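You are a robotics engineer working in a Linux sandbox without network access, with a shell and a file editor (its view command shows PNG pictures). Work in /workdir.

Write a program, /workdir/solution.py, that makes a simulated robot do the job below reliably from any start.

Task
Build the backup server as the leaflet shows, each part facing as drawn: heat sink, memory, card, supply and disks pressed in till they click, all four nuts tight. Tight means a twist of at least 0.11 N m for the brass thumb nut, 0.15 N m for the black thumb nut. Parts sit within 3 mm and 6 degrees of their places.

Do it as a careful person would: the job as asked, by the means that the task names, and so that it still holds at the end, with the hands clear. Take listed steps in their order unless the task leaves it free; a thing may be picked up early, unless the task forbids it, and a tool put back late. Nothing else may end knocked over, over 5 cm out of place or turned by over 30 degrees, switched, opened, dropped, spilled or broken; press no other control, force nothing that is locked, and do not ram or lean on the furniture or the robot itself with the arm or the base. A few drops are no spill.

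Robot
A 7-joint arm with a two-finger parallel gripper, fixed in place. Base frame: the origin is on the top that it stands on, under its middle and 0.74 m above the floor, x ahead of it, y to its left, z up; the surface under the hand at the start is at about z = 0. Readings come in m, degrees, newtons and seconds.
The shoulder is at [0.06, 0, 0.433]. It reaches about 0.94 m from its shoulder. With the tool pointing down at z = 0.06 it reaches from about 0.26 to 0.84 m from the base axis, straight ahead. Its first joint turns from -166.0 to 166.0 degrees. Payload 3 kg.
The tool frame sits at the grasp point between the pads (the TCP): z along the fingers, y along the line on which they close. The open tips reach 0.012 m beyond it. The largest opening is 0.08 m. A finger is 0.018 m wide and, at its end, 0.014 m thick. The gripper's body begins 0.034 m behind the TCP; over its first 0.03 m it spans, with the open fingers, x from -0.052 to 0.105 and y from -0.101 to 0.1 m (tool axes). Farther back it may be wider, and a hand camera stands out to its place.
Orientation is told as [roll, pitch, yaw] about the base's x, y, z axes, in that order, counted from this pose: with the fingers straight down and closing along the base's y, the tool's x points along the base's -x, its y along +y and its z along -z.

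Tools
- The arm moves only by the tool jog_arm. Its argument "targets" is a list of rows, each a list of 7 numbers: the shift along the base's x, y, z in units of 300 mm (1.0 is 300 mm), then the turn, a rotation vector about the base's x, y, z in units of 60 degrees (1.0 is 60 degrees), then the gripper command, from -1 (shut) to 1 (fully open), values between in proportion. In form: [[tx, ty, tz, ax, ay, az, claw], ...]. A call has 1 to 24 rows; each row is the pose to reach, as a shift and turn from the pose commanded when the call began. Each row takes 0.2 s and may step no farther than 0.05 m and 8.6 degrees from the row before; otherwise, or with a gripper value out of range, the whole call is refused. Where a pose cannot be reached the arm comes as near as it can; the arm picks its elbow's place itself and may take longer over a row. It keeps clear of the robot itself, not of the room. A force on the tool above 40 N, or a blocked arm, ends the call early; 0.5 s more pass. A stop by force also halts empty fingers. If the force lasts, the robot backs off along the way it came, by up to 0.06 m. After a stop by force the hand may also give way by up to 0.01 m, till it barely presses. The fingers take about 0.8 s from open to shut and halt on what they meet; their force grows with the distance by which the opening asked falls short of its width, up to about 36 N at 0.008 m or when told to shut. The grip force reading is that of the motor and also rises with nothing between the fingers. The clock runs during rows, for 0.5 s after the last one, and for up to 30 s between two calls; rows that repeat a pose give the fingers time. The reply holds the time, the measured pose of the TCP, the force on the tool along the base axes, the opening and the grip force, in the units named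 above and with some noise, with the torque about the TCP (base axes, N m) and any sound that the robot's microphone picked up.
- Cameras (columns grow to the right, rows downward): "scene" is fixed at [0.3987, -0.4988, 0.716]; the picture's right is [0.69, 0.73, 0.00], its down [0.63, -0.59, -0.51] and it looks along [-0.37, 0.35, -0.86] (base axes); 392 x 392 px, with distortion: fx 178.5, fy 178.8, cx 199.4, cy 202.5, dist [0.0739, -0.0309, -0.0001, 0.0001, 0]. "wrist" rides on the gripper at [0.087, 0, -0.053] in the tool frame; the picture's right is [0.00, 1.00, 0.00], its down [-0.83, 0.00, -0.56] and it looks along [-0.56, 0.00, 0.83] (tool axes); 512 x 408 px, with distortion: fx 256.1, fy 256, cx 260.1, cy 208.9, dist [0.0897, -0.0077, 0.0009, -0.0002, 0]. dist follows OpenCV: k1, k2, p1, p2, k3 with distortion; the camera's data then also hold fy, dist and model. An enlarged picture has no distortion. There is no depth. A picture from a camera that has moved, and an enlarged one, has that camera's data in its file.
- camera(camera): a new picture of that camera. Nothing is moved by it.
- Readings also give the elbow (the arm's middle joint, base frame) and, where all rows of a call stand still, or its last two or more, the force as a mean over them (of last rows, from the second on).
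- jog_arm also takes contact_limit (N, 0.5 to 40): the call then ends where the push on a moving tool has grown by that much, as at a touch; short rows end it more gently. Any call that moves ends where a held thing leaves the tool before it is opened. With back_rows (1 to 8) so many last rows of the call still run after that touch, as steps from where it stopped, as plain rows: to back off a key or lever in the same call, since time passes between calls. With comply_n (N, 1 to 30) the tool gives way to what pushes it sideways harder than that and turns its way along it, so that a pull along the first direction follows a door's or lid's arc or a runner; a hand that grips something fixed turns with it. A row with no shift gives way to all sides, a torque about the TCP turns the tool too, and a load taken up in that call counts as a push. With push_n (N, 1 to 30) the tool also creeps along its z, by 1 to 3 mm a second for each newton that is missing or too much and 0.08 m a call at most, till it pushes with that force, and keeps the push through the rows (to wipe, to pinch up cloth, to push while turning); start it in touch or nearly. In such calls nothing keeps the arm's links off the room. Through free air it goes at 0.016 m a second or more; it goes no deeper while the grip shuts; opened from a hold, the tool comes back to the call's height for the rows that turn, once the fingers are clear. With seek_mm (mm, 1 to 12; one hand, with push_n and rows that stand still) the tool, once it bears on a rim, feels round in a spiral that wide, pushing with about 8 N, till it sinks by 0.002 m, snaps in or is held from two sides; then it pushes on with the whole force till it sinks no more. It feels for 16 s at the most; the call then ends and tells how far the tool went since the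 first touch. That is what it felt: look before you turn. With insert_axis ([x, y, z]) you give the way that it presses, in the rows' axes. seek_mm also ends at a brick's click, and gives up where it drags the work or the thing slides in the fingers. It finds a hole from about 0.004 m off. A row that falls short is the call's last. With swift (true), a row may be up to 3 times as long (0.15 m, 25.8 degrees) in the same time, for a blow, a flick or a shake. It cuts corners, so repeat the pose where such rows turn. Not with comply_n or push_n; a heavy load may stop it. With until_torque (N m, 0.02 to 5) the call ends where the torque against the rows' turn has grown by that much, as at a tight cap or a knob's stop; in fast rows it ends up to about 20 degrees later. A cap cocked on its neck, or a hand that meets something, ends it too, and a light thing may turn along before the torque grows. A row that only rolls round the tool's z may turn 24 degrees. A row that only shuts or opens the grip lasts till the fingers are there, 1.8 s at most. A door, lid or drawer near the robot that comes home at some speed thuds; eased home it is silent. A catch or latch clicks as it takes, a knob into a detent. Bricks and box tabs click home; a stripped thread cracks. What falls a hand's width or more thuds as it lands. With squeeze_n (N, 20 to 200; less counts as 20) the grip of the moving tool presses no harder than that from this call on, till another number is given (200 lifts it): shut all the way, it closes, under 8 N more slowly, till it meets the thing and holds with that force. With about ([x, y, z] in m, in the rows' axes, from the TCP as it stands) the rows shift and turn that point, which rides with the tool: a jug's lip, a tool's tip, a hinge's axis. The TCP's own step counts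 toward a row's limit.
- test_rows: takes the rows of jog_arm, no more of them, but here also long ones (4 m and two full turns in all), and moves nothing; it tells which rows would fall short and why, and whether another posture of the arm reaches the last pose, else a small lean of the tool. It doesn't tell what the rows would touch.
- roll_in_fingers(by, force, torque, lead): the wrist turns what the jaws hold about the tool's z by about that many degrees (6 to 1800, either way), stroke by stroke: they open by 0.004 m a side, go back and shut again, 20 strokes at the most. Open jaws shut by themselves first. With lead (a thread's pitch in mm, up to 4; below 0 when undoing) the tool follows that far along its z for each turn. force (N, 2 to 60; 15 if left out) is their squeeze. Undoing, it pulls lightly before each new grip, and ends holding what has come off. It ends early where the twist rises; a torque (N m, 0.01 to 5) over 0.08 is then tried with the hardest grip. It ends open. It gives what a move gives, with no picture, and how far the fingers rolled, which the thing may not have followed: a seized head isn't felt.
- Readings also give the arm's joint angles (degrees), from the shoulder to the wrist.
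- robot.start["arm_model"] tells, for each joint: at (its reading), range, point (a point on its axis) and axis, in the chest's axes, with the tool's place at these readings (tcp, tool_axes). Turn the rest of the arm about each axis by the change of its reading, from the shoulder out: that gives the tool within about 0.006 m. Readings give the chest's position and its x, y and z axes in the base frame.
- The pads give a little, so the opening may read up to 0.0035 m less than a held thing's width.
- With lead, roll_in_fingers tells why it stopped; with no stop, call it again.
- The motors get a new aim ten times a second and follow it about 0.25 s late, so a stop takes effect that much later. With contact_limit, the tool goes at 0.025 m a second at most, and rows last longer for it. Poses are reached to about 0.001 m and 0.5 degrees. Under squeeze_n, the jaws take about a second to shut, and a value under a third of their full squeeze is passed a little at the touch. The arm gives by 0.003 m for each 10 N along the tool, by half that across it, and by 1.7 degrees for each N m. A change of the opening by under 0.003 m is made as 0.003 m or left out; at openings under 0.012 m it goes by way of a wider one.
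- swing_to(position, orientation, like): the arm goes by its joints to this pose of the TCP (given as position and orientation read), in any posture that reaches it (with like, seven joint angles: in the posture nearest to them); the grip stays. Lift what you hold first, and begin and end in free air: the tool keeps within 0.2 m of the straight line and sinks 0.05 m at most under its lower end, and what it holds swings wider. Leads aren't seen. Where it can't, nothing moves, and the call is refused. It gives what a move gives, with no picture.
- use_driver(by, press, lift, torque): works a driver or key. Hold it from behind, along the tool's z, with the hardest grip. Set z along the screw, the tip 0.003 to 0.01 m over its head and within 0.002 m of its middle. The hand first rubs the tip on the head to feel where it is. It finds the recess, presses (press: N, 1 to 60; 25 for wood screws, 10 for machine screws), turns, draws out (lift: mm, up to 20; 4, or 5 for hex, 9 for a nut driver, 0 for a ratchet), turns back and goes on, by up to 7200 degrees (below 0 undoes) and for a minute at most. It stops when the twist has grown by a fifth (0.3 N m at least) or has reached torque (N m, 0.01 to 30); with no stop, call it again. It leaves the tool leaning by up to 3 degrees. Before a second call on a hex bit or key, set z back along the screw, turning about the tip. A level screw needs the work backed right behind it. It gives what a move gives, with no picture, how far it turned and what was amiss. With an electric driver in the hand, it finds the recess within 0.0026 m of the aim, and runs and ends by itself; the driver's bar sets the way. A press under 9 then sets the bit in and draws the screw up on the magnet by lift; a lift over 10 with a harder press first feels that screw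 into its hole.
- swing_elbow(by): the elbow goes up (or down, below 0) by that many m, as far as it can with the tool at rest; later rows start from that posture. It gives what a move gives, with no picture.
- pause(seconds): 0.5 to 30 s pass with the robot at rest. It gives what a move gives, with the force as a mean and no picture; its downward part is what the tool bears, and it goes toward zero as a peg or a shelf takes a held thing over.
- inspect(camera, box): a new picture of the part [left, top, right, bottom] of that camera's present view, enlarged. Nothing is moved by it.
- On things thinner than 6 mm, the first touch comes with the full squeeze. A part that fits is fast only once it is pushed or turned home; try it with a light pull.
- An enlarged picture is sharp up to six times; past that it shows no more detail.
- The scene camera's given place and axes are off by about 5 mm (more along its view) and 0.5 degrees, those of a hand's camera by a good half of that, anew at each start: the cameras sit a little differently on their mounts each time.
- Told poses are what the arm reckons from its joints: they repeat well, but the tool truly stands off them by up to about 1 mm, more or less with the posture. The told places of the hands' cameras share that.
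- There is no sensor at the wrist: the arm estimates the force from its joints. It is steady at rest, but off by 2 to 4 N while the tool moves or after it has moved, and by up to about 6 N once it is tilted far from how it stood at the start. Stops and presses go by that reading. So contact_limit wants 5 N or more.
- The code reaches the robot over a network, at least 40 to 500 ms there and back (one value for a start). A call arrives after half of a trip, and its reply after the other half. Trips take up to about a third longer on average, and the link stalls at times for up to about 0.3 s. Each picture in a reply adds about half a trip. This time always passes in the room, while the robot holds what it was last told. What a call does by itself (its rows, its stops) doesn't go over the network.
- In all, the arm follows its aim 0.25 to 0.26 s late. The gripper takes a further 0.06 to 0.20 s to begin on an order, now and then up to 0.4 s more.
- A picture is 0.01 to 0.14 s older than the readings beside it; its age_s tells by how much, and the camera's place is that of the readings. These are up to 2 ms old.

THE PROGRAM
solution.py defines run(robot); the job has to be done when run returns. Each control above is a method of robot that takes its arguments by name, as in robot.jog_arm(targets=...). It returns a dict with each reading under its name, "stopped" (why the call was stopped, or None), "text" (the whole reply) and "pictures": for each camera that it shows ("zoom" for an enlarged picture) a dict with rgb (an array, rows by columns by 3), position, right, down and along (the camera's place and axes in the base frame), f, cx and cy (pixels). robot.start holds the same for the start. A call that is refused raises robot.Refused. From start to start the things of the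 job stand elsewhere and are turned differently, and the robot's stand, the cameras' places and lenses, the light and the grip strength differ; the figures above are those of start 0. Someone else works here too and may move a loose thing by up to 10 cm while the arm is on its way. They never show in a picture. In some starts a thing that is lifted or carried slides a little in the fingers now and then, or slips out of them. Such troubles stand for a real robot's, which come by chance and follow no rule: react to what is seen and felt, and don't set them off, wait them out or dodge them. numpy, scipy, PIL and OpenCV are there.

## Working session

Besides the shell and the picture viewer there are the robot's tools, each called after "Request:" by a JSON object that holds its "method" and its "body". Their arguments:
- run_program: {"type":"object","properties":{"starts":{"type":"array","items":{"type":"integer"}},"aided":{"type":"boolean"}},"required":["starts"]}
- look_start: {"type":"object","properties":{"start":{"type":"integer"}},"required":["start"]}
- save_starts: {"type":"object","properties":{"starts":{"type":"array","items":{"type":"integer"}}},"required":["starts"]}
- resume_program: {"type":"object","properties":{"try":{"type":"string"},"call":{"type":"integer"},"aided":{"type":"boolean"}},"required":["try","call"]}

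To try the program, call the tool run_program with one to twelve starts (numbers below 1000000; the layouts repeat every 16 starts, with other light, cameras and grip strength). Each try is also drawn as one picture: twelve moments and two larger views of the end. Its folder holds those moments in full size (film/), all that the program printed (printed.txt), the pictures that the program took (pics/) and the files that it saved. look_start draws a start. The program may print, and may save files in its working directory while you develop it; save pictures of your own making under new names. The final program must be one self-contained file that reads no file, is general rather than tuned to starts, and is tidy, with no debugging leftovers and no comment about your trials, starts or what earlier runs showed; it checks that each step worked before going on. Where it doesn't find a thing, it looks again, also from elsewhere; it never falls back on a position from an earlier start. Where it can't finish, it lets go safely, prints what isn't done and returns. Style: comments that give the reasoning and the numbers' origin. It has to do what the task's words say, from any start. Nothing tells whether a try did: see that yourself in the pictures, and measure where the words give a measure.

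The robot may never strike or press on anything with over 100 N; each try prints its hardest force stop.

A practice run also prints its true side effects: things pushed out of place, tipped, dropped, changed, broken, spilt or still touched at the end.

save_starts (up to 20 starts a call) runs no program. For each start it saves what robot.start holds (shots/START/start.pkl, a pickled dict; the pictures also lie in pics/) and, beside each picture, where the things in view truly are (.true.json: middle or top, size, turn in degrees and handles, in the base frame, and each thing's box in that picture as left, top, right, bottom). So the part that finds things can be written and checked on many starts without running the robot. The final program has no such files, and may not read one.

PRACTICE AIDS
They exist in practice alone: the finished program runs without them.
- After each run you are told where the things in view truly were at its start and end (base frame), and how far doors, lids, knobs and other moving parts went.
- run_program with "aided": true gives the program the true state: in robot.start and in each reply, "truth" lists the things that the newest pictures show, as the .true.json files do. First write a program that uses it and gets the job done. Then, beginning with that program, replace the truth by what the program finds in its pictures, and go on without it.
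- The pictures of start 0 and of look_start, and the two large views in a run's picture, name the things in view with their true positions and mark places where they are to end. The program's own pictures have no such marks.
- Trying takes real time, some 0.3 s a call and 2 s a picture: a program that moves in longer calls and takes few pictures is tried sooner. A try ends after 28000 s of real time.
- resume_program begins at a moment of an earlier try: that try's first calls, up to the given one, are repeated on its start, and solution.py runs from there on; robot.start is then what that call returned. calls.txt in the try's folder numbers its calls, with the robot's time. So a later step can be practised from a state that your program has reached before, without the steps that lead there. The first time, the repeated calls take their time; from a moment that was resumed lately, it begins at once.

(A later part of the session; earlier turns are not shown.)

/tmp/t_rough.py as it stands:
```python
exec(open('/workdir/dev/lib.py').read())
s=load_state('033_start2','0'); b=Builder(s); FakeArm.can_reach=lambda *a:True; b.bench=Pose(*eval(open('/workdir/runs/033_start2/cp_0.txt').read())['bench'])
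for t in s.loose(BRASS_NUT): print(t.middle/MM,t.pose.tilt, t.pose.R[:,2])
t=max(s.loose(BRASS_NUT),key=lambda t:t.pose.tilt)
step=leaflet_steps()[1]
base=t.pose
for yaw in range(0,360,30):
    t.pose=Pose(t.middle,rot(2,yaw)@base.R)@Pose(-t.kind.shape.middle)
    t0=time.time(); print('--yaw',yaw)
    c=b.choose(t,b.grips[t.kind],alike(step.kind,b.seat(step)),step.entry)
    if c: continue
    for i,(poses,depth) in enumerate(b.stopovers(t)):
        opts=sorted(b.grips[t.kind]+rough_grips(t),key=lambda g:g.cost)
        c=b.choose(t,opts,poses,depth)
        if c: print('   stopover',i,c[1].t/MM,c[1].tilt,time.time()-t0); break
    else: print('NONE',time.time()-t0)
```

```bash
cd /workdir && cat src/40_parts.py; cat dev/debug.py; ls dev; ls runs | tail -40
```

```text
# ---------------------------------------------------------------------------------------------------------------------
# The kit. Sizes are measured from close pictures, to about 0.1 mm. Each part's origin is the middle of its underside,
# and its axes are those of the chassis when it faces as the leaflet draws it: x towards the disks, y to the supply.
# ---------------------------------------------------------------------------------------------------------------------

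FLOOR, STANDOFF, BOARD_TOP, SHOULDER_OF_POST = 8, 15, 3, 108.7
BOARD_PLACE = (-82, -35)
HOLES = ((-53, -50), (53, 44))  # in the board; the studs stand under them
STUD_TOP, POST_TOP = 30, 131
SOCKET, CHIPSET, CARD_SLOT, MEMORY_SLOTS = (32, -30), (-17, -9), (-52, -4), ((-16, 28), (-16, 51))
SUPPLY_PLACE, FAN_PLACES, POSTS = (-85, 73), ((12, -50), (12, 50)), ((76, -90), (76, 90))
BAYS = [(100, 26 * (i - 2.5)) for i in range(6)]
DISK_ORDER = ("blue", "orange", "blue", "blue", "orange", "blue")


def pockets(places, length, width, z, colour):
    """Solids and lines of pockets. Their rims are flat for 1.65 mm and then slope inwards, to lead a part in."""
    return ([block(about(x, length), about(y, width), z, colour) for x, y in places],
            [frame(about(x, length - 3.3), about(y, width - 3.3), z[1]) for x, y in places])


def assembled(*groups):
    return Shape(*([item for group in groups for item in group[i]] for i in range(2)))


def chassis_shape():
    x, y = (-155, 155), (-110.6, 108)
    walls = [block(span, y, (0, 22), "steel") for span in ((-155, -152.3), (152.3, 155))]
    walls += [block(x, span, (0, 22), "steel") for span in ((-110.6, -107.9), (105.3, 108))]
    solids, lines = walls + [block(x, y, (0, FLOOR))], [frame((-152.3, 152.3), (-107.9, 105.3), FLOOR)]
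    for hole in itertools.product(*zip(*HOLES)):
        place = np.add(BOARD_PLACE, hole)
        solids.append(rod(*place, 11.2, (FLOOR, STANDOFF), "brass"))
        if hole in HOLES:
            solids.append(rod(*place, 4.9, (STANDOFF, STUD_TOP - 1.6), "steel"))
    for place in POSTS:
        solids += [rod(*place, 10.4, (FLOOR, SHOULDER_OF_POST)),
                   rod(*place, 6, (SHOULDER_OF_POST, POST_TOP - 1.7), "steel")]
        top = ring((*place, SHOULDER_OF_POST), 12.1, sides=6, phase=30)
        lines += [top, np.stack([top[:, 0], top[:, 0] * [1, 1, 0] + FLOOR * MM * Z], 1)]
    return assembled((solids, lines), pockets([SUPPLY_PLACE], 117.3, 51.3, (FLOOR, 22), "steel"),
                     pockets(FAN_PLACES, 22.2, 57.2, (FLOOR, 32), "black"),
                     pockets(BAYS, 79, 21.1, (FLOOR, 63), "dark"))


def board_shape():
    x, y = SOCKET
    solids = [block(130, 125, (0, BOARD_TOP), "green"),
              block(about(CHIPSET[0], 22), about(CHIPSET[1], 22), (BOARD_TOP, 23), "black"),
              block(about(x, 13.6), about(y, 13.6), (BOARD_TOP, 3.2), "dark"),
              block(about(x, 35.4), about(y, 35.4), (BOARD_TOP, 3.1), "brass")]
    for a in SIDES:
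        solids += [block(about(x + a * 19.8, 1.8), about(y, 41.4), (BOARD_TOP, 6), "pale"),
                   block(about(x, 41.4), about(y + a * 19.8, 1.8), (BOARD_TOP, 6), "pale")]
        for b in SIDES:  # the corner brackets that take the heat sink
            solids += [block(about(x + a * 25.8, 1.6), about(y + b * 21.1, 11), (BOARD_TOP, 15), "black"),
                       block(about(x + a * 21.1, 11), about(y + b * 25.8, 1.6), (BOARD_TOP, 15), "black")]
    return assembled((solids, [ring((*hole, BOARD_TOP), 6.8) for hole in HOLES]),
                     pockets([CARD_SLOT], 10.55, 51.25, (BOARD_TOP, 10), "pale"),
                     pockets(MEMORY_SLOTS, 75.2, 10.55, (BOARD_TOP, 10), "blue"))


def disk_shape(colour):
    label = [loop(np.array([[-29.5, -5.9, 13.3], [29.5, -5.9, 13.3], [29.5, -5.9, 86.7], [-29.5, -5.9, 86.7]]) * MM)]
    return Shape([block(69.7, 11.8, (0, 94.8), "steel"), block(69.7, 11.8, (94.8, 100), colour),
                  block((3.2, 32.6), 9.6, (100, 119.6), colour), block(71, 13, (0, 20))], label)


def nut_shape(head, neck, neck_height, bore, colour):
    top = neck_height + 10
    return Shape([rod(0, 0, head, (neck_height, top), colour), rod(0, 0, neck, (0, neck_height), colour)],
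                 [ring((0, 0, z), bore) for z in (0, top)])


RESTS = {"upright": np.eye(3), "on +x": rot(1, 90), "on -x": rot(1, -90), "on +y": rot(0, -90), "on -y": rot(0, 90),
         "upside down": rot(1, 180)}


class Kind:
    """A sort of part: its looks, its bulk, the turn after which it is the same again, and how many the kit has."""

    def __init__(self, name, colour, shape, hull, period, count=1):
        self.name, self.colour, self.shape, self.hull = name, colour, shape, Boxes.of(hull)
        self.period, self.count = period, count
        # Nuts are round, and they come lying any way up.
        self.rests = ["upright", "on +x", "upside down"] if period == 0 else list(RESTS)
        self.usual_rests = self.rests if period == 0 else ["upright"]

    def rest_at(self, pose):
        """The way of resting that a pose comes nearest to."""
        return max(RESTS, key=lambda rest: RESTS[rest][2] @ pose.R[2])

    def colour_in(self, rest):
        """The most telling colour: the supply's label and the processor's lid may be out of sight."""
        hidden = self is SUPPLY and rest != "upright" or self is PROCESSOR and rest == "upside down"
        return self.shape.colours[0] if hidden else self.colour


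def span(place, length, width, low, high):
    return *about(place[0], length), *about(place[1], width), low, high


MIDDLE = (0, 0)
CHASSIS = Kind("chassis", "dark", chassis_shape(),
               [(-155, 155, -111, 108, 0, FLOOR), (-155, -152, -111, 108, 0, 22), (152, 155, -111, 108, 0, 22),
                (-155, 155, -111, -108, 0, 22), (-155, 155, 105, 108, 0, 22), (60.5, 139.5, -76, 76, 0, 63),
                span(SUPPLY_PLACE, 117, 51, 0, 22)] + [span(p, 22, 57, 0, 32) for p in FAN_PLACES]
               + [span(p, 11, 11, 0, SHOULDER_OF_POST) for p in POSTS] + [span(p, 6, 6, 0, POST_TOP) for p in POSTS]
               + [span(np.add(BOARD_PLACE, h), 5, 5, 0, STUD_TOP) for h in HOLES], 360)
BOARD = Kind("mainboard", "green", board_shape(),
             [span(MIDDLE, 130, 125, 0, BOARD_TOP), span(CHIPSET, 22, 22, 0, 23), span(CARD_SLOT, 10.5, 51, 0, 10),
              span(SOCKET, 41, 41, 0, BOARD_TOP)] + [span(p, 75, 10.5, 0, 10) for p in MEMORY_SLOTS]
             + [span(np.add(SOCKET, (a * 21, b * 21)), 11, 11, 0, 15) for a in SIDES for b in SIDES], 360)
BRASS_NUT = Kind("brass thumb nut", "brass", nut_shape(19, 12.8, 12.1, 5.5, "brass"), [span(MIDDLE, 17.5, 17.5, 12, 22), span(MIDDLE, 12.8, 12.8, 0, 12)], 0, 2)
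PROCESSOR = Kind("processor", "tin", Shape([block(33.8, 33.8, (0, 1.5), "green"), block(32.3, 32.3, (1.5, 6), "tin")]),
                 [span(MIDDLE, 34, 34, 0, 6)], 90)
HEAT_SINK = Kind("heat sink", "copper", Shape([block(45.8, 45.7, (0, 5.5), "copper")]
                                    + [block(46, about(4.04 * (i - 5.5), 1.75), (5.5, 32), "copper") for i in range(12)]),
                 [span(MIDDLE, 46, 46, 0, 32)], 180)
MEMORY = Kind("memory module", "green", Shape([block(68, 1.6, (0, 30), "green"), block(69, 4, (0, 7))]
                                     + [block(about(16 * (i - 1.5), 12), 3.7, (11, 27.1), "black") for i in range(4)]),
              [span(MIDDLE, 68, 3.7, 0, 30)], 180, 2)
CARD = Kind("card", "red", Shape([block(1.65, 44, (0, 46.1), "red"), block(13.8, (-21.8, -3.1), (28.3, 43.9), "steel"),
                           block(3.7, (0, 16.1), (14.2, 31.1), "black"), block(4, 45, (0, 7))]),
            [span(MIDDLE, 3.7, 44, 0, 46), (-7, 7, -22, -3, 28, 44)], 360)
SUPPLY = Kind("power supply", "yellow", Shape([block(109.2, 43.3, (0, 39.8), "black"),
                                     block((-49.7, 5.7), 32.2, (39.8, 39.9), "yellow")]),
              [span(MIDDLE, 110, 44, 0, 40)], 360)
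FAN = Kind("fan", "grey", Shape([block(15.1, 50, (0, 50.1), "grey"), block(16, 51, (0, 9))], [ring((x, 0, 25.1), 45.8, 0) for x in (-7.5, 7.5)]),
           [span(MIDDLE, 15, 50, 0, 50)], 180, 2)
DISKS = {colour: Kind(colour + " disk", colour, disk_shape(colour), [span(MIDDLE, 70, 12, 0, 100), (3, 33, -5, 5, 100, 120)],
                      360, DISK_ORDER.count(colour)) for colour in ("orange", "blue")}
BAR = Kind("clamp bar", "yellow", Shape([block(16, 202.2, (0, 9.6), "yellow")], [ring((0, y, 9.6), 7.7) for y in (-90, 90)]),
           [span(MIDDLE, 16, 202, 0, 10)], 180)
BLACK_NUT = Kind("black thumb nut", "graphite", nut_shape(24, 14, 8.1, 6.6, "graphite"), [span(MIDDLE, 22, 22, 8, 18), span(MIDDLE, 14, 14, 0, 8)], 0, 2)


def fixture(length, width, z, is_pocket=False):
    """A mat, or a stand or pocket on one."""
    solids, rim = pockets([MIDDLE], length, width, z, "mat")
    return Kind("fixture", "mat", Shape(solids, rim * is_pocket), [span(MIDDLE, length, width, *z)], 180)


# What keeps a part upright on its mat, in the part's frame.
HOLDERS = {PROCESSOR: fixture(24, 24, (-8, 0)), MEMORY: fixture(76, 11.5, (0, 8), True),
           CARD: fixture(11.5, 52, (0, 8), True), FAN: fixture(23, 58.3, (0, 10), True),
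           **dict.fromkeys(DISKS.values(), fixture(78.3, 20.3, (0, 22), True))}
# The leaflet is an A3 sheet that leans back at 60 degrees, 8 mm up from where its plane meets the table.
LEAFLET_SLOPE = Pose(R=rot(0, 60)) @ at(0, 8, 0)
LEAFLET_FRAMES = [frame(420, (0, 297), 0), frame(402, (8, 94), 0), frame(402, (95, 182), 0), frame((-122, -41), (8, 182), 0)]
LEAFLET = Kind("leaflet", "pale", Shape([block(420, (4, 5), (0, 1))], [LEAFLET_SLOPE @ f for f in LEAFLET_FRAMES]), [], 360)
LEAFLET.hull = Boxes.join([Boxes.of([(-212, 212, 0, 299, -150, 0)]).placed(LEAFLET_SLOPE), Boxes.of([(-212, 212, 3, 160, 0, 8)])])
LEAFLET_SHEET = Shape([block(420, (0, 297), (-2, 0))])
LEAFLET_GROUND = Boxes.of([(-212, 212, 0, 400, 0, 8)])  # covered by it, or out of reach behind it
# Large things come first, so that small ones are not mistaken for details of them.
KINDS = [BOARD, SUPPLY, BAR, *DISKS.values(), HEAT_SINK, CARD, MEMORY, FAN, PROCESSOR, BRASS_NUT, BLACK_NUT]




import pickle, time, base64, zlib, re
np.set_printoptions(suppress=True, linewidth=220, precision=2)
_log = open("log.txt", "a")
def LOG(*a):
    print(*[("%.2f" % x if isinstance(x, float) else x) for x in a], file=_log, flush=True)
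_shots = [0]; _calls = [0]
_shoot = Scene.shoot; _truth = [None]
def _fixtures(scene):
    return [(next((k.name for k in HOLDERS if HOLDERS[k] is t.kind), None) or (2000 * t.kind.hull.halves[0, :2]).tolist(), t.pose.t.tolist(), t.pose.R.tolist()) for t in scene.fixtures]
def _shoot_saved(self, box):
    view = _shoot(self, box); _shots[0] += 1
    state = dict(rgb=cv2.imencode(".png", view.rgb)[1], told=(view.told.t, view.told.R), f=view.f, centre=view.centre, mount=(self.mount.t, self.mount.R), white=self.white,
                 tool=(self.arm.pose.t, self.arm.pose.R), width=self.arm.width, things=[(t.kind.name, t.pose.t, t.pose.R) for t in self.things], fixtures=_fixtures(self), truth=_truth[0])
    view.name = "v%03d" % _shots[0]
    pickle.dump(state, open(view.name + ".pkl", "wb"))
    return view
Scene.shoot = _shoot_saved
_trace = open("trace.txt", "a")
class Counted:
    def __init__(self, robot):
        self._robot = robot; self.start = robot.start; self.Refused = robot.Refused
    def __getattr__(self, name):
        def call(**k):
            _calls[0] += 1
            short = {a: b for a, b in k.items() if a not in ("targets", "position", "orientation", "like", "camera")}
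            try:
                r = getattr(self._robot, name)(**k)
            except self._robot.Refused as e:
                _calls[0] -= 1; print("--", name, {a: np.round(b, 3).tolist() for a, b in k.items() if a != "targets"}, "REFUSED", e, file=_trace, flush=True); raise
            text = [l for l in r["text"].split("\n") if l and not re.match(r"(time_s|position|orientation|ft_force|wrist_torque|width|grasp_force|joint angles|elbow|chest)", l)]
            if name == "inspect": _truth[0] = r.get("truth"); print(_calls[0], "v%03d" % (_shots[0] + 1), file=_trace, flush=True)
            elif "position" in r: print(_calls[0], name, len(k.get("targets", [])), short, "t", r["time_s"], np.array(r["position"]) * 1000, r["orientation"], "F", r["ft_force"], "T", r["wrist_torque"], "w", r["width"], r["grasp_force"], ("q %s" % np.round(r["joint angles"]).astype(int)), "|", " / ".join(text).replace("joints allow a turn about the tool's z of", "roll"), file=_trace, flush=True)
            else: print(_calls[0], name, " / ".join(text)[:300], file=_trace, flush=True)
            return r
        return call
_KIND = {k.name: k for k in KINDS + [CHASSIS, LEAFLET]}
def checkpoint(scene, name, builder=None):
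    P = lambda p: (p.t.tolist(), p.R.tolist())
    arm = scene.arm
    state = dict(calls=_calls[0], shots=_shots[0], mount=P(scene.mount), white=list(map(float, scene.white)), camera=P(scene.camera), aim=P(arm.aim), opening=arm.opening,
                 lens={k: (np.array(v).tolist() if k != "rgb" else v.shape) for k, v in scene.lens.items() if k in ("rgb", "f", "cx", "cy", "dist")},
                 things=[(t.kind.name, P(t.pose), t.fitted) for t in scene.things], leaflet=P(scene.leaflet.pose), fixtures=_fixtures(scene),
                 bench=builder and builder.bench and P(builder.bench), steps=builder and [scene.things.index(s.thing) for s in builder.steps if s.thing])
    open("cp_%s.txt" % name, "w").write(repr(state)); LOG("== checkpoint", name, _calls[0], "cpu", time.process_time(), "t", arm.reply["time_s"], "MB", __import__("resource").getrusage(0).ru_maxrss // 1024)
def restore(robot, state):
    _calls[0], _shots[0] = state["calls"], state["shots"]
    if "position" not in robot.start: robot.start = robot.pause(seconds=0.5)
    arm = Arm(robot); arm.opening = state["opening"]; arm.aim = Pose(*state["aim"])
    scene = Scene.__new__(Scene); scene.arm = arm; scene.lens = dict(state["lens"]); scene.lens["rgb"] = np.zeros(state["lens"]["rgb"], np.uint8)
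    scene.camera, scene.mount, scene.white = Pose(*state["camera"]), Pose(*state["mount"]), np.array(state["white"])
    scene.things, scene.sketches, scene.lost, scene.seats = [], {}, [], []
    scene.fixtures = [Thing(HOLDERS[_KIND[k]] if isinstance(k, str) else fixture(*k, (0, 8)), Pose(t, R)) for k, t, R in state.get('fixtures', [])]
    for name, pose, fitted in state["things"]:
        scene.things.append(Thing(_KIND[name], Pose(*pose))); scene.things[-1].fitted = fitted
    scene.chassis = scene.things[0]; scene.leaflet = Thing(LEAFLET, Pose(*state["leaflet"]))
    return scene
b_bnut.py
b_board.py
b_board2.py
b_ch.py
b_ch2.py
b_ch3.py
b_hold.py
b_parts.py
base.py
bundle.py
carry.py
cases.py
cases_038.txt
colstat.py
debug.py
explore.py
full.py
geo.py
kin.py
l.sh
lib.py
lint.py
mk.sh
mont.py
ortho.py
p1.py
p2.py
p3.py
p_drop.py
p_mixed.py
p_survey.py
p_thin.py
p_tight.py
probe.py
probe2.py
show.py
st.sh
strokes.py
sub.py
survey_world.py
t_cal.py
t_cases.py
t_close.py
t_diag.py
t_fallen.py
t_leaf.py
t_mast.py
t_pace.py
t_plan.py
t_rough.py
t_search.py
t_shift.py
t_shove.py
t_show.py
t_smoke.py
t_survey.py
t_thin.py
tr.sh
where.py
038_start15
038_start3
038_start5
038_start6
039_start18
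039_start19
039_start20
039_start21
039_start22
039_start23
039_start25
039_start26
039_start27
039_start28
039_start30
039_start31
040_start33
040_start34
040_start36
040_start37
040_start38
040_start39
040_start40
040_start41
040_start42
040_start43
040_start45
040_start46
041_start48
041_start49
041_start50
041_start52
041_start53
041_start54
041_start55
041_start56
041_start57
041_start59
041_start61
041_start62
```

```bash
cd /workdir && cat runs/041_start55/printed.txt | head -40; grep -n "TROUBLE\|unfold" runs/041_start55/log.txt | awk 'NR<30' | cut -c1-200; echo; grep -n "TROUBLE" runs/041_start56/log.txt | cut -c1-160 | head -20
```

```text
0+48 1+519 2+485 3+71 4+154 5+3106 6-1590 7-3308
353:TROUBLE 700 forced drop
354:unfold [272.4 115.1 147.2] None
356:unfold [272.4 115.1 147.2] None
357:unfold [272.4 115.3 147.2] None
359:unfold [272.4 115.3 147.2] None
360:unfold [272.4 115.3 147.2] None
362:unfold [272.4 115.3 147.2] None
363:unfold [272.4 115.3 147.2] None
365:unfold [272.4 115.3 147.2] None
366:unfold [272.4 115.3 147.2] None
368:unfold [272.4 115.3 147.2] None
369:unfold [272.4 115.3 147.2] None
371:unfold [272.4 115.3 147.2] None
372:unfold [272.4 115.3 147.2] None
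374:unfold [272.4 115.3 147.2] None
375:unfold [272.4 115.3 147.2] None
377:unfold [272.4 115.3 147.2] None
378:unfold [272.4 115.3 147.2] None
380:unfold [272.4 115.3 147.2] None
381:unfold [272.4 115.3 147.2] None
383:unfold [272.4 115.3 147.2] None
384:unfold [272.4 115.3 147.2] None
386:unfold [272.4 115.3 147.2] None
387:unfold [272.4 115.3 147.2] None
389:unfold [272.4 115.3 147.2] None
390:unfold [272.4 115.3 147.2] None
392:unfold [272.4 115.3 147.2] None
393:unfold [272.4 115.3 147.2] None
395:unfold [272.4 115.3 147.2] None

160:TROUBLE 327 found no clear way to [0.68  0.139 0.061]
162:TROUBLE 328 found no clear way to [0.68  0.139 0.061]
164:TROUBLE 329 found no clear way to [0.68  0.139 0.061]
166:TROUBLE 330 found no clear way to [0.68  0.139 0.061]
168:TROUBLE 331 found no clear way to [0.68  0.139 0.061]
170:TROUBLE 332 found no clear way to [0.68  0.139 0.061]
172:TROUBLE 333 found no clear way to [0.68  0.139 0.061]
174:TROUBLE 334 found no clear way to [0.68  0.139 0.061]
176:TROUBLE 335 found no clear way to [0.68  0.139 0.061]
178:TROUBLE 336 found no clear way to [0.68  0.139 0.061]
180:TROUBLE 337 found no clear way to [0.68  0.139 0.061]
182:TROUBLE 338 found no clear way to [0.68  0.139 0.061]
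264:TROUBLE 485 forced drop
```

```bash
cd /workdir && cat dev/lib.py dev/t_thin.py dev/t_cases.py | cut -c1-220; head -5 dev/cases_038.txt | cut -c1-250
```

```text
import glob, pickle, sys, time
for _f in sorted(glob.glob('/workdir/src/*.py')): exec(compile(open(_f).read(), _f, 'exec'))
np.set_printoptions(suppress=True, linewidth=200, precision=3)
def hand_screen(width):
    b=fingers(width); return Shape([(c,h+0.0015,False,None) for c,h in zip(b.centres,b.halves)])
def loadview(f, mount=Pose()):
    r=pickle.load(open(f,'rb')); p=r['pictures']; p=p.get('zoom') or p.get('wrist')
    v=View(p,mount); v.name=f.split('/')[-1][:-4]
    if 'tool' in r: v.tool=Pose(*r['tool']); v.screens=[(hand_screen(r['width_']),v.tool)]
    return v
def overlay(v, items, scale=1, gamma=0.7, n=1500):
    im=(255*(v.rgb[:,:,::-1]/255.)**gamma).astype(np.uint8)
    im=cv2.resize(im,None,fx=scale,fy=scale,interpolation=cv2.INTER_CUBIC)
    for shape,pose in items:
        pts,tg=along(*v.edge_samples(shape,pose,n))
        if not len(pts): continue
        px=v.project(pose@pts); o,s=v.nearest_edges(px,v.normals(pose@pts,tg@pose.R.T),4)
        good=(abs(o[:,8])<1.0)&(s[:,8]>0.3)
        for q,g in zip((px+0.5)*scale-0.5,good):
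            cv2.circle(im,(int(round(q[0]*16)),int(round(q[1]*16))),10,(0,255,0) if g else (255,0,255),-1,cv2.LINE_AA,4)
    cv2.putText(im,getattr(v,'name',''),(3,12),0,0.45,(0,255,255))
    return im
def tile(ims, cols, out='/tmp/m.png'):
    h=max(i.shape[0] for i in ims); w=max(i.shape[1] for i in ims); rows=-(-len(ims)//cols)
    W=np.zeros((rows*h,cols*w,3),np.uint8)
    for k,i in enumerate(ims): W[k//cols*h:k//cols*h+i.shape[0],k%cols*w:k%cols*w+i.shape[1]]=i
    cv2.imwrite(out,W)
import json
NAMES={'server chassis':CHASSIS,'mainboard':BOARD,'processor':PROCESSOR,'cooling fan':FAN,'clamp bar':BAR,'brass thumb nut':BRASS_NUT,'heat sink':HEAT_SINK,'memory module':MEMORY,'network card':CARD,'power supply':SUPPLY
def truth(s):
    th={}
    for f in glob.glob(f'/workdir/shots/{s%16}/pics/*.true.json'):
        for t in json.load(open(f))['things']: th[(t['name'],tuple(t['centre']))]=t
    return list(th.values())
def rectify(v,pose,xr,yr,res):
    xs=np.arange(xr[0],xr[1],res); ys=np.arange(yr[1],yr[0],-res); P=np.stack([*np.meshgrid(xs,ys),np.zeros((len(ys),len(xs)))],-1)*MM
    return cv2.remap(np.ascontiguousarray(v.rgb[:,:,::-1]),v.project(pose@P).astype(np.float32),None,cv2.INTER_LINEAR)
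def LOG(*a): print(*[("%.2f" % x if isinstance(x, float) else x) for x in a])
BYNAME={k.name:k for k in KINDS+[CHASSIS]}
def unpack_fixture(x):
    k,t,R=x
    return Thing(HOLDERS[BYNAME[k]] if isinstance(k,str) else fixture(*k,(0,8)),Pose(t,R))
def loadv(f):
    r=pickle.load(open(f,'rb')); R=r['told'][1]
    pic=dict(rgb=cv2.imdecode(r['rgb'],1),position=r['told'][0],right=R[:,0],down=R[:,1],along=R[:,2],f=r['f'],cx=r['centre'][0]+0.2,cy=r['centre'][1]+0.2)
    tool=Pose(*r['tool']); things=[Thing(BYNAME[n],Pose(t,R)) for n,t,R in r['things']]
    v=View(pic,Pose(*r['mount']),[(hand_screen(r['width']),tool)]+[(t.kind.shape,t.pose) for t in things],r['white']); v.name=f.split('/')[-1][:-4]; v.tool=tool; v.things=things; v.truth=r.get('truth'); v.fixtures=[unpac
    return v
def offline_scene(v):
    s=Scene.__new__(Scene); s.things=list(v.things); s.sketches={}; s.fixtures=list(v.fixtures); s.mat_spots=[]; s.lost=[]; s.seats=[]; s.chassis=next(t for t in s.things if t.kind is CHASSIS); s.leaflet=Thing(LEAFLET,s.
    return s
class FakeArm:
    q=np.array([0,20,0,130,0,30,0.]); opening=0.03; width=0.03; aim=pose=Pose([.4,0,.3],DOWN); random=np.random.default_rng(0)
def load_state(run,name):
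    st=eval(open(f'/workdir/runs/{run}/cp_{name}.txt').read()); s=Scene.__new__(Scene); s.arm=FakeArm(); s.things=[]; s.lost=[]; s.seats=[]; s.fixtures=[unpack_fixture(x) for x in st.get('fixtures',[])]; s.sketches={}
    for n,p,f in st['things']: s.things.append(Thing(BYNAME[n],Pose(*p))); s.things[-1].fitted=f
    s.chassis=s.things[0]; s.leaflet=Thing(LEAFLET,Pose(*st['leaflet'])); s.camera=Pose(*st['camera']); s.mount=Pose(*st['mount']); s.white=np.array(st['white'])
    return s
def scatter(x,y,c,lim,title='',size=(560,380),text=False):
    im=np.full((size[1],size[0],3),255,np.uint8); x=np.array(x,float); y=np.array(y,float)
    fx=lambda v:45+(v-x.min())/(np.ptp(x)+1e-9)*(size[0]-65); fy=lambda v:size[1]-25-(v-y.min())/(np.ptp(y)+1e-9)*(size[1]-50)
    col=cv2.applyColorMap(np.clip((np.array(c)-lim[0])/(lim[1]-lim[0])*255,0,255).astype(np.uint8)[:,None],cv2.COLORMAP_JET)[:,0]
    for v in np.linspace(x.min(),x.max(),7): cv2.putText(im,'%.0f'%v,(int(fx(v))-12,size[1]-6),0,0.4,(0,0,0))
    for v in np.linspace(y.min(),y.max(),7): cv2.putText(im,'%.0f'%v,(2,int(fy(v))+4),0,0.4,(0,0,0))
    for a,b,k,v in zip(x,y,col,c):
        if text: cv2.putText(im,'%.0f'%v,(int(fx(a))-8,int(fy(b))+4),0,0.35,tuple(int(0.75*q) for q in k))
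        else: cv2.circle(im,(int(fx(a)),int(fy(b))),4,tuple(map(int,k)),-1)
    cv2.putText(im,title,(50,14),0,0.45,(0,0,0)); return im
exec(open('/workdir/dev/t_rough.py').read().split("if __name__")[0])
cases=eval(sys.argv[1])
for run in sys.argv[2:]:
    rnd=np.random.default_rng(int(run[-2:]))
    for i,rest in cases:
        s,b,step,t=stage(run,i); home=t.middle[:2]; seat=b.seat(step).t[:2]
        for _ in range(80):
            drop(s,t,home+(seat-home)*rnd.uniform(0,1)+rnd.normal(0,0.04,2),rest,rnd.uniform(0,360))
            if t.lowest<0.02 and t.hull.gaps(np.zeros((1,3)),np.eye(3)[None],Boxes.of([(-300,145,-130,215,0,101)]))[0]>0: break
        m=(t.middle/MM).round(); t0=time.time(); print(run[-2:],t.kind.name,rest,m,*plan(s,b,step,t),round(time.time()-t0),flush=True)
exec(open('/workdir/dev/lib.py').read())
# usage: t_cases.py batch part parts [filter] : the fallen search on the cases that cases.py listed
cases=eval(open('/workdir/dev/cases_%s.txt'%sys.argv[1]).read()); info=[]
LOG=lambda *a: info.append(a)
last=None
for i,(run,first,name,centre,tilt) in enumerate(cases):
    if i*int(sys.argv[3])//len(cases)!=int(sys.argv[2]) or sys.argv[4:] and not eval(sys.argv[4]): continue
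    t0=time.time()
    if last!=(run,first):
        last=(run,first); info.clear()
        views=[loadv(f'/workdir/runs/{run}/v{first+k:03d}.pkl') for k in range(8)]
        s=offline_scene(views[0]); s.leaflet=load_state(run,'s').leaflet
        for t in s.things: t.fitted=t.kind is CHASSIS or abs((s.chassis.pose.inv@t.middle)[0])<0.15 and abs((s.chassis.pose.inv@t.middle)[1])<0.11
        seen=[t for v in views for t in v.truth]
        for v in views: v.screens=v.screens[:1]+[(Shape([(c,h,False,None) for c,h in zip(PLATE.centres,PLATE.halves)]),Pose()),(LEAFLET_SHEET,s.leaflet.pose@LEAFLET_SLOPE)]+[(t.kind.shape,t.pose) for t in s.things+s.fixt
        s.check_loose(views)
        for a in info:
            d=min([norm(np.array(x['centre'])*1000-a[3]) for x in seen if NAMES.get(x['name'],CHASSIS).name[-4:]==a[1][-4:]],default=99); print('CHECK',run[9:],first,a[1].replace(' ','_'),'%.2f'%a[2],round(d))
        for v in views: v.play_down(v.screens)
    c=views[0].camera; mid=c.t-c.R[:,2]*c.t[2]/c.R[2,2]; found=[]
    for kind in DISKS.values() if name=='hard disk' else [NAMES[name]]: found+=[(p,Thing(kind,q)) for p,q in s.candidates(kind,views,mid,0.22,True)]
    others=[x['centre'] for x in seen if x['name']==name]
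    true=max([p for p,t in found if norm(t.middle-centre)<0.006],default=0); false=max([p for p,t in found if min(norm(t.middle-np.array(others)))>0.03],default=0)
    print(i,run[9:],first,name[:9].replace(' ','_'),tilt,'%.2f/%.2f'%(true,false),flush=True)
[('038_start10', 53, 'mainboard', (0.365, 0.386, 0.02), 0), ('038_start10', 102, 'hard disk', (0.437, -0.224, 0.068), 0), ('038_start10', 140, 'clamp bar', (0.325, -0.417, 0.013), 0), ('038_start11', 45, 'mainboard', (0.381, 0.32, 0.02), 0), ('038_st
```

```bash
cd /workdir && cat dev/t_rough.py | cut -c1-260; grep -v test_rows runs/041_start55/trace.txt | awk '$1>=694 && $1<=760' | cut -c1-330 | head -16; sed -n 150,162p runs/041_start56/log.txt | cut -c1-200; grep -n "^32[5-8] " runs/041_start56/trace.txt | cut -c1-300
```

```text
exec(open('/workdir/dev/lib.py').read())
# plans the way from a fallen pose to the seat offline, stopover by stopover
FakeArm.can_reach=lambda *a:True
_LOG=LOG; LOG=lambda *a:None
def plan(s,b,step,t,say=print):
    goals=alike(t.kind,b.seat(step)); visited=[]; out=[]
    def tell(c,name): g=c[0]; out.append('%s(c%.1f w%.0f z%.0f)'%(name,g.cost,g.width/MM,Thing(t.kind,c[1]).lowest/MM))
    for _ in range(5):
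        c=b.choose(t,goals,step.entry,False)
        if c: tell(c,'SEAT'); return True,out
        visited.append(Thing(t.kind,t.pose))
        for poses,depth in b.stopovers(t,goals,step.entry):
            poses=[p for p in poses if not any(norm(p@t.kind.shape.middle-x.middle)<0.01 and norm(turn_between(p.R,x.pose.R))<55 for x in visited)]
            c=poses and b.choose(t,poses,depth,True)
            if c: tell(c,'holder' if depth else t.kind.rest_at(c[1])); t.pose=c[1]; break
        else: break
    return False,out+['STUCK',len(b.rough[1])]
def stage(run,i):
    s=load_state(run,'s'); steps=leaflet_steps(); b=Builder(s); b.bench=next(t.pose for t in s.things if t.kind is BOARD)
    c=s.chassis.pose; s.fixtures=s.fixtures or [Thing(fixture(256,300,(0,8)),c@at(-325,-20,0)),Thing(fixture(256,320,(0,8)),c@at(310,-22,0))]+[Thing(HOLDERS[t.kind],t.pose) for t in s.things if t.kind in HOLDERS and t.pose.t[2]>0.005]
    for st in steps[:i]: t=s.loose(st.kind)[0]; t.pose=b.seat(st); t.fitted=True
    return s,b,steps[i],s.loose(steps[i].kind)[0]
def drop(s,t,xy,rest,yaw):
    p=Thing(t.kind,Pose(R=rot(2,yaw)@RESTS[rest])); p.pose=p.pose.shifted(np.r_[xy,0.2]-[*p.middle[:2],p.lowest]); o=s.obstacles(t)
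    while True:
        g=p.gap_to(o)
        if g<0.0002: break
        p.pose=p.pose.shifted(-g*Z)
    t.pose=p.pose
if __name__=='__main__':
    rnd=np.random.default_rng(int(sys.argv[2]))
    for i,rests in ((5,['on +y']),(7,['on +x']),(8,['on +y','upside down']),(9,['on +x']),(11,['on +y','on -y']),(15,['on +y']),(17,['on +x','upside down']),(1,['on +x']),(18,['on +x'])):
        for rest in rests:
            s,b,step,t=stage(sys.argv[1],i); home=t.middle[:2]
            for _ in range(50):
                drop(s,t,home+rnd.normal(0,0.05,2),rest,rnd.uniform(0,360))
                if t.lowest<0.01 and t.hull.gaps(np.zeros((1,3)),np.eye(3)[None],Boxes.of([(-300,145,-130,215,0,101)]))[0]>0: break
            m=(t.middle/MM).round(); t0=time.time(); print(t.kind.name,rest,m,*plan(s,b,step,t),round(time.time()-t0),flush=True)
695 jog_arm 4 {} t 1435.9 [360.1 245.3 100.7] [-0.4, 0.2, 0.1] F [1.4, -1.3, -1.2] T [0.07, -0.24, 0.08] w 0.0673 29.1 q [  8  27  20 149 -58  11  83] | mean force: [1.09, -0.58, -0.46] / roll: [130.0, -300.0]
697 jog_arm 11 {} t 1439.2 [273.4 114.7 109. ] [-0.7, 0.2, -1.4] F [2.3, 0.4, -0.3] T [-0.15, 0.2, 0.21] w 0.0673 28.7 q [   2   20    6  162 -110    3  119] | mean force: [2.15, 1.14, -1.32] / roll: [0.0, -360.0]
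698 swing_to 0 {} t 1440.4 [272.7 115.2 109.7] [-0.7, 0.2, -1.3] F [1.7, 0.1, 1.7] T [-0.13, 0.02, 0.19] w 0.0673 29.2 q [  -6   20   14  163 -108    6  115] | 
699 jog_arm 3 {} t 1441.8 [272.7 115.3 110.2] [-0.7, 0.2, -1.3] F [2.1, 0.0, 0.0] T [-0.12, 0.22, 0.22] w 0.0801 0.1 q [  -6   20   14  163 -107    6  115] | mean force: [2.1, 0.08, 0.27] / roll: [10.0, -360.0]
700 jog_arm 2 {} t 1443.7 [272.7 115.3 110.1] [-0.7, 0.2, -1.3] F [2.1, 0.0, -0.1] T [-0.13, 0.22, 0.22] w 0.0 22.6 q [  -6   20   14  163 -107    6  115] | mean force: [2.13, -0.02, -0.05] / roll: [10.0, -360.0]
701 jog_arm 2 {} t 1444.7 [272.7 115.3 110.1] [-0.7, 0.2, -1.3] F [2.1, 0.0, 0.0] T [-0.11, 0.21, 0.21] w 0.0 22.6 q [  -6   20   14  163 -107    6  115] | mean force: [2.11, -0.01, -0.03] / roll: [10.0, -360.0]
702 jog_arm 2 {} t 1445.7 [272.7 115.3 110.1] [-0.7, 0.2, -1.3] F [2.1, -0.1, 0.0] T [-0.09, 0.2, 0.2] w 0.0 22.3 q [  -6   20   14  163 -107    6  115] | mean force: [2.12, -0.01, -0.02] / roll: [10.0, -360.0]
718 jog_arm 6 {} t 1449.7 [272.4 115.1 147.2] [-0.7, 0.2, -1.3] F [0.8, 0.4, -0.5] T [-0.19, -0.06, 0.2] w 0.0 23.1 q [ -6   6  15 174 -72   2  81] | out of reach, approached as far as the arm can: row 5 (row 5: the arm would meet the robot's body; short by 0.003 m and 0.0 degrees) / roll: [30.0, -80.0]
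swing [ 58.  31. -31. 152.  87.  15.  18.] 6
  examine ['v068'] brass thumb nut [0.74, 0.74, 0.74, 0.26, 0.74, 0.25] [348.86 231.89   8.89] 22 90.00
pick brass thumb nut off plan [-0.39 -0.87  0.14] [ 0.   -0.   -0.02]
    settle [ 0.2   0.27 -0.09] [-0.1  -0.02  0.05]
  gripped 16.80 [ 0.13  0.64 -0.12]
  load v069 0.86 [ 0.07 -0.16  0.23] [-0.08 -0.13 -0.02]
  depth -0.26 1.72
    settle [-0.37 -0.15 -0.01] [ 0.07 -0.13  0.1 ]
  lowered [-0.13  0.05 -0.39] [-0.9  0.1  0.6]
choose brass thumb nut 2.66 cost 2.28 width 17.50 lean -48 yaw 0 6366
TROUBLE 327 found no clear way to [0.68  0.139 0.061]
choose brass thumb nut 1.86 cost 2.28 width 17.50 lean -48 yaw 0 11698
TROUBLE 328 found no clear way to [0.68  0.139 0.061]
325:325 test_rows every row is in reach
326:326 jog_arm 4 {} t 661.5 [648.  126.2  96.2] [-0.1, -6.0, -157.4] F [-1.3, -1.4, -1.9] T [-0.02, 0.02, -0.13] w 0.0226 0.0 q [ -10   47   23  106  -29   39 -172] | mean force: [-1.32, -1.35, -1.72] / roll: [340.0, -50.0]
327:327 jog_arm 2 {} t 690.2 [648.  126.2  96.1] [-0.1, -6.0, -157.4] F [-1.3, -1.4, -1.9] T [-0.03, -0.02, -0.15] w 0.0269 0.1 q [ -10   47   23  106  -29   39 -172] | mean force: [-1.33, -1.38, -1.87] / roll: [340.0, -50.0]
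328:328 jog_arm 2 {} t 721.1 [648.  126.2  96.1] [-0.1, -6.0, -157.4] F [-1.4, -1.5, -2.0] T [-0.05, -0.03, -0.13] w 0.0269 0.0 q [ -10   47   23  106  -29   39 -172] | mean force: [-1.33, -1.5, -1.89] / roll: [340.0, -50.0]
```

```bash
cd /workdir && awk '$1>=703 && $1<=900' runs/041_start55/trace.txt | cut -d' ' -f2- | cut -c1-210 | sed 's/short by.*//' | sort | uniq -c | sort -rn | head -20; grep -v test_rows runs/041_start55/trace.txt | awk '$1>=719' | cut -c1-200 | head -12; sed -n 345,353p runs/041_start55/log.txt | cut -c1-200
```

```text
    115 test_rows would fall short: row 1 (row 1: joint 4 at its end (1 is at the shoulder); 
     60 test_rows would fall short: row 1, 2 (row 1: joint 4 at its end (1 is at the shoulder); 
     15 test_rows would fall short: row 1 (row 1: the arm would meet the robot's body; 
      6 test_rows would fall short: row 1, 2, 3, 4, 5, 6, 7, 8, 9, 10 (row 1: joint 4 at its end (1 is at the shoulder); 
      1 jog_arm 6 {} t 1468.4 [272.4 115.3 147.2] [-0.7, 0.2, -1.3] F [1.1, 0.4, -0.5] T [-0.2, -0.03, 0.2] w 0.0 23.4 q [ -6   6  15 174 -72   2  82] | out of reach, approached as far as the arm can: row 1 (row 1: joi
      1 jog_arm 6 {} t 1449.7 [272.4 115.1 147.2] [-0.7, 0.2, -1.3] F [0.8, 0.4, -0.5] T [-0.19, -0.06, 0.2] w 0.0 23.1 q [ -6   6  15 174 -72   2  81] | out of reach, approached as far as the arm can: row 5 (row 5: th
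845 jog_arm 6 {} t 1468.4 [272.4 115.3 147.2] [-0.7, 0.2, -1.3] F [1.1, 0.4, -0.5] T [-0.2, -0.03, 0.2] w 0.0 23.4 q [ -6   6  15 174 -72   2  82] | out of reach, approached as far as the arm can: row
972 jog_arm 6 {} t 1487.1 [272.4 115.3 147.2] [-0.7, 0.2, -1.3] F [1.2, 0.3, -0.4] T [-0.2, -0.01, 0.19] w 0.0 22.3 q [ -6   6  15 174 -72   2  82] | out of reach, approached as far as the arm can: ro
1099 jog_arm 6 {} t 1506.3 [272.4 115.3 147.2] [-0.7, 0.2, -1.3] F [1.1, 0.1, -0.3] T [-0.15, -0.04, 0.19] w 0.0 22.3 q [ -6   6  15 174 -72   2  82] | out of reach, approached as far as the arm can: 
1226 jog_arm 6 {} t 1524.9 [272.4 115.3 147.2] [-0.7, 0.2, -1.3] F [1.2, 0.3, -0.2] T [-0.18, -0.03, 0.2] w 0.0 22.9 q [ -6   6  15 174 -72   2  82] | out of reach, approached as far as the arm can: r
1353 jog_arm 6 {} t 1543.5 [272.4 115.3 147.2] [-0.7, 0.2, -1.3] F [1.1, 0.1, -0.3] T [-0.16, -0.02, 0.21] w 0.0 22.6 q [ -6   6  15 174 -72   2  82] | out of reach, approached as far as the arm can: 
1480 jog_arm 6 {} t 1562.2 [272.4 115.3 147.2] [-0.7, 0.2, -1.3] F [1.0, 0.1, -0.2] T [-0.15, -0.05, 0.21] w 0.0 22.6 q [ -6   6  15 174 -72   2  82] | out of reach, approached as far as the arm can: 
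1607 jog_arm 6 {} t 1580.8 [272.4 115.3 147.2] [-0.7, 0.2, -1.3] F [1.0, 0.0, -0.2] T [-0.15, -0.03, 0.22] w 0.0 22.8 q [ -6   6  15 174 -72   2  82] | out of reach, approached as far as the arm can: 
1734 jog_arm 6 {} t 1599.4 [272.4 115.3 147.2] [-0.7, 0.2, -1.3] F [0.9, -0.1, -0.2] T [-0.14, -0.07, 0.2] w 0.0 22.3 q [ -6   6  15 174 -72   2  82] | out of reach, approached as far as the arm can: 
1861 jog_arm 6 {} t 1618.4 [272.4 115.3 147.2] [-0.7, 0.2, -1.3] F [0.9, -0.1, -0.2] T [-0.16, -0.07, 0.23] w 0.0 22.8 q [ -6   6  15 174 -72   2  82] | out of reach, approached as far as the arm can:
1988 jog_arm 6 {} t 1637.0 [272.4 115.3 147.2] [-0.7, 0.2, -1.3] F [0.8, -0.1, -0.2] T [-0.15, -0.08, 0.23] w 0.0 22.9 q [ -6   6  15 174 -72   2  82] | out of reach, approached as far as the arm can:
2115 jog_arm 6 {} t 1655.5 [272.4 115.3 147.2] [-0.7, 0.2, -1.3] F [0.9, -0.1, -0.1] T [-0.14, -0.06, 0.23] w 0.0 23.0 q [ -6   6  15 174 -72   2  82] | out of reach, approached as far as the arm can:
2242 jog_arm 6 {} t 1674.4 [272.4 115.3 147.2] [-0.7, 0.2, -1.3] F [1.0, -0.1, 0.0] T [-0.13, -0.04, 0.22] w 0.0 22.7 q [ -6   6  15 174 -72   2  82] | out of reach, approached as far as the arm can: 
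pick memory module off plan [0.49 0.01 0.01] [ 0.    0.   -0.03]
    settle [-0.11  0.28  6.12] [ 0.4  -0.1  -0.17]
    settle [-0.11  0.18  1.42] [ 0.4  -0.1  -0.17]
    settle [-0.41 -0.62  0.62] [ 0.4  -0.1  -0.17]
    settle [ 0.19 -0.32  0.72] [ 0.4  -0.1  -0.17]
  gripped 67.30 [-0.09  0.12  0.38]
swing [   2.   20.    6.  162. -110.    3.  119.] 0
DROP 699 [272.7 115.3 110.2]
TROUBLE 700 forced drop
```

```bash
cd /workdir && grep -v test_rows runs/041_start55/trace.txt | awk '$1>=719' | grep -v "272.4 115.3 147" | cut -c1-260 | awk '{print}' > /tmp/t55.txt; grep -n " 99 " /tmp/t55.txt | head -3 | cut -c1-100; n=$(grep -n " 99 " /tmp/t55.txt | head -1 | cut -d: -f1); sed -n "$((n-7)),$((n+3))p" /tmp/t55.txt | sed 's/ F \[.*\] w/ w/'; head -5 /tmp/t55.txt | sed 's/ F \[.*\] w/ w/'
```

```text
108:21219 swing_to 0 {} t 4682.7 [428.7  77.7 249.5] [27.0, 7.0, -62.9] F [-0.2, -1.5, 0.5] T [0.12,
154:21307 swing_to 0 {} t 4809.4 [391.3 113.3 276.2] [21.6, 26.6, -91.4] F [-0.1, -1.6, -0.4] T [-0.
1323:23235 jog_arm 23 {'contact_limit': 14} t 7415.8 [ 137.6 -428.   160.2] [7.4, 66.1, 136.9] F [-1
21204 jog_arm 5 {'push_n': 7} t 4670.5 [258.5  34.2  57.8] [0.0, 0.2, 150.0] w 0.0 22.8 q [ 36  33 -10 156 148  10  89] | roll: [30.0, -200.0]
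21205 jog_arm 5 {} t 4672.1 [258.6  34.1  78.1] [0.0, 0.2, 149.9] w 0.0 22.7 q [ 34  28  -8 158 146   7  90] | roll: [30.0, -190.0]
21207 jog_arm 5 {} t 4674.1 [258.8  34.4 128. ] [0.0, 0.2, 149.9] w 0.0 22.4 q [ 20  15   6 163 138  -3  98] | mean force: [-0.95, -1.67, -0.32] / roll: [30.0, -110.0]
21208 jog_arm 2 {} t 4675.1 [258.7  34.4 127.9] [0.0, 0.2, 149.9] w 0.0 23.2 q [ 20  16   6 163 138  -3  98] | mean force: [-1.01, -1.88, -0.6] / roll: [30.0, -110.0]
21210 jog_arm 6 {} t 4677.4 [258.6  34.6 188.2] [0.0, 0.2, 150.0] w 0.0 22.2 q [-42   7  60 161 159 -16  68] | mean force: [0.07, -0.26, 0.64] / roll: [50.0, -330.0]
21217 swing_to 0 {} t 4679.6 [391.    6.6 237.3] [-11.6, 24.7, 151.1] w 0.0 22.8 q [-41  -8  51 157 159  -2  59] | 
21218 swing_to 0 {} t 4681.1 [450.5  31.6 271.5] [22.5, 32.4, -127.3] w 0.0 22.7 q [-46 -18  62 160 130  17  28] | 
21219 swing_to 0 {} t 4682.7 [428.7  77.7 249.5] [27.0, 7.0, -62.9] w 0.0 22.6 q [-53 -28  74 163  99  34  -2] | 
21220 swing_to 0 {} t 4684.2 [325.2  53.2 191.7] [3.9, 10.9, -8.8] w 0.0 22.9 q [-61 -41  87 167  69  55 -31] | 
21221 swing_to 0 {} t 4685.3 [279.7  25.2 183. ] [0.3, 22.1, 5.1] w 0.0 23.3 q [-64 -43  90 168  58  60 -39] | 
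21223 v143
21025 jog_arm 12 {} t 4478.2 [309.8 244.9  94.8] [0.3, 0.2, -0.4] w 0.077 0.1 q [ 16  26  13 152 -71   6  99] | roll: [130.0, -310.0]
21027 jog_arm 3 {} t 4479.6 [309.1 245.2  84.8] [0.3, 0.2, -0.4] w 0.077 0.1 q [ 19  28  10 151 -75   5 103] | roll: [130.0, -310.0]
21028 v113
21029 jog_arm 5 {} t 4483.1 [309.5 245.   54.7] [0.3, 0.2, -0.4] w 0.077 0.0 q [ 25  35   4 145 -87   2 116] | roll: [140.0, -320.0]
21030 jog_arm 6 {'contact_limit': 7} t 4484.9 [310.1 245.1  35.3] [0.1, 0.3, -0.3] w 0.077 0.1 q [  0  43  26 142 -98  18 118] | roll: [0.0, -360.0]
```

```bash
cd /workdir && n=$(grep -n "170 -164" /tmp/t55.txt | head -1 | cut -d: -f1); sed -n "$((n-6)),$((n+8))p" /tmp/t55.txt | sed 's/ F \[.*\] w/ w/' | cut -c1-230; tail -30 runs/041_start55/log.txt | cut -c1-160 | uniq | tail -12
```

```text
23266 jog_arm 24 {'contact_limit': 7} t 7471.9 [ 137.7 -429.9   79.4] [7.6, 65.6, 137.2] w 0.0433 28.7 q [   9   97  -44  151 -161   92   70] | roll: [50.0, -280.0] / stopped in row 23: the force on the tool changed b
23267 jog_arm 2 {} t 7473.3 [ 137.8 -429.9   79.3] [7.6, 65.6, 137.2] w 0.0585 0.0 q [   9   97  -44  150 -161   92   70] | mean force: [0.1, 0.18, -2.01] / roll: [50.0, -280.0] / heard: thud
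23268 jog_arm 6 {} t 7475.1 [ 126.3 -415.9   87.6] [7.6, 65.6, 137.2] w 0.0585 0.0 q [  10   96  -43  154 -160   94   70] | roll: [50.0, -280.0]
23269 jog_arm 3 {} t 7476.4 [ 109.3 -394.    99.5] [7.6, 65.6, 137.2] w 0.0585 0.0 q [  10   96  -41  158 -158   98   71] | roll: [50.0, -280.0]
23271 jog_arm 4 {} t 7478.1 [ 109.2 -394.1  119.5] [7.6, 65.6, 137.2] w 0.0585 0.1 q [  12   95  -43  160 -160   99   72] | mean force: [-0.09, 0.1, -1.52] / roll: [50.0, -280.0]
23272 jog_arm 2 {} t 7479.8 [ 109.2 -394.1  119.5] [7.6, 65.6, 137.2] w 0.0 22.6 q [  11   95  -43  160 -160   99   72] | mean force: [0.0, 0.07, -1.71] / roll: [50.0, -280.0]
23274 jog_arm 7 {} t 7482.4 [ 109.1 -393.3  208.9] [7.0, 66.0, 136.7] w 0.0 23.3 q [  21   99  -51  170 -164  100   85] | mean force: [-0.45, -0.26, -1.92] / roll: [30.0, -290.0]
23701 swing_to 0 {} t 8298.1 [  36.8 -403.3  209.7] [20.7, 69.3, 122.6] w 0.0 22.6 q [  16   84  -55  168 -163   72   75] | 
23702 swing_to 0 {} t 8299.6 [ -20.1 -361.9  192.8] [21.3, 64.8, 97.3] w 0.0 23.0 q [  14   74  -57  166 -161   43   71] | 
23703 swing_to 0 {} t 8301.3 [ 158.  -406.4  248.2] [-38.2, 65.3, 51.6] w 0.0 22.8 q [  28   43  -80  162 -160   42   55] | 
23704 swing_to 0 {} t 8302.9 [ 238.9 -408.5  277.1] [-54.8, 47.4, 37.7] w 0.0 22.7 q [  43   17 -100  158 -159   38   45] | 
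23705 swing_to 0 {} t 8304.0 [ 251.9 -403.1  259.2] [-52.7, 39.1, 38.6] w 0.0 22.6 q [  47    4 -108  157 -159   38   39] | 
23706 swing_to 0 {} t 8305.5 [ 204.4 -420.6  245.5] [-52.1, 8.3, -3.1] w 0.0 22.4 q [  41   -3 -109  154 -129   35   53] | 
23707 swing_to 0 {} t 8307.0 [ 169.5 -427.3  232.2] [-34.4, -14.7, -47.7] w 0.0 23.0 q [  31  -11 -106  151 -100   34   67] | 
23708 swing_to 0 {} t 8308.6 [ 147.2 -436.9  227. ] [-8.0, -16.5, -100.6] w 0.0 22.9 q [  26  -18 -108  148  -71   31   81] | 
pick card off plan [-0.93  0.32 -0.06] [-0.7  -0.09  0.47]
    settle [-0.07 -0.27 -0.09] [-0.06 -0.17  0.08]
  gripped 43.50 [ 0.16 -0.21  0.05]
  rough v566 [0.81, 0.81, 0.81, 0.18, 0.17, 0.1, 0.08, 0.09, 0.08, 0.09, 0.07, 0.11, 0.81, 0.47, 0.8, 0.1, 0.09, 0.11, 0.04, 0.06, 0.05, 0.21, 0.12, 0.1] [ 0.59
  load v567 0.76 [-3.82 -1.13 -0.54] [-1.74  2.26  2.18]
  depth 1.95 0.95
    settle [-0.04 -0.03  0.04] [-0.12  0.01 -0.03]
  lowered [-0.03 -0.07 13.06] [0.4 0.9 4.6]
  felt [ 0.17 -0.07 11.96] [0.97 0.2  4.58] 1: the arm would meet the robot's body; short by 0.0 m and 0.0 degrees) joints allow a turn about the tool's z of: [
TROUBLE 24345 the card does not come down where it should
FAILED 7 gave up on the card
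== checkpoint 7 24355 cpu 2968.56 t 9415.00 MB 657
```

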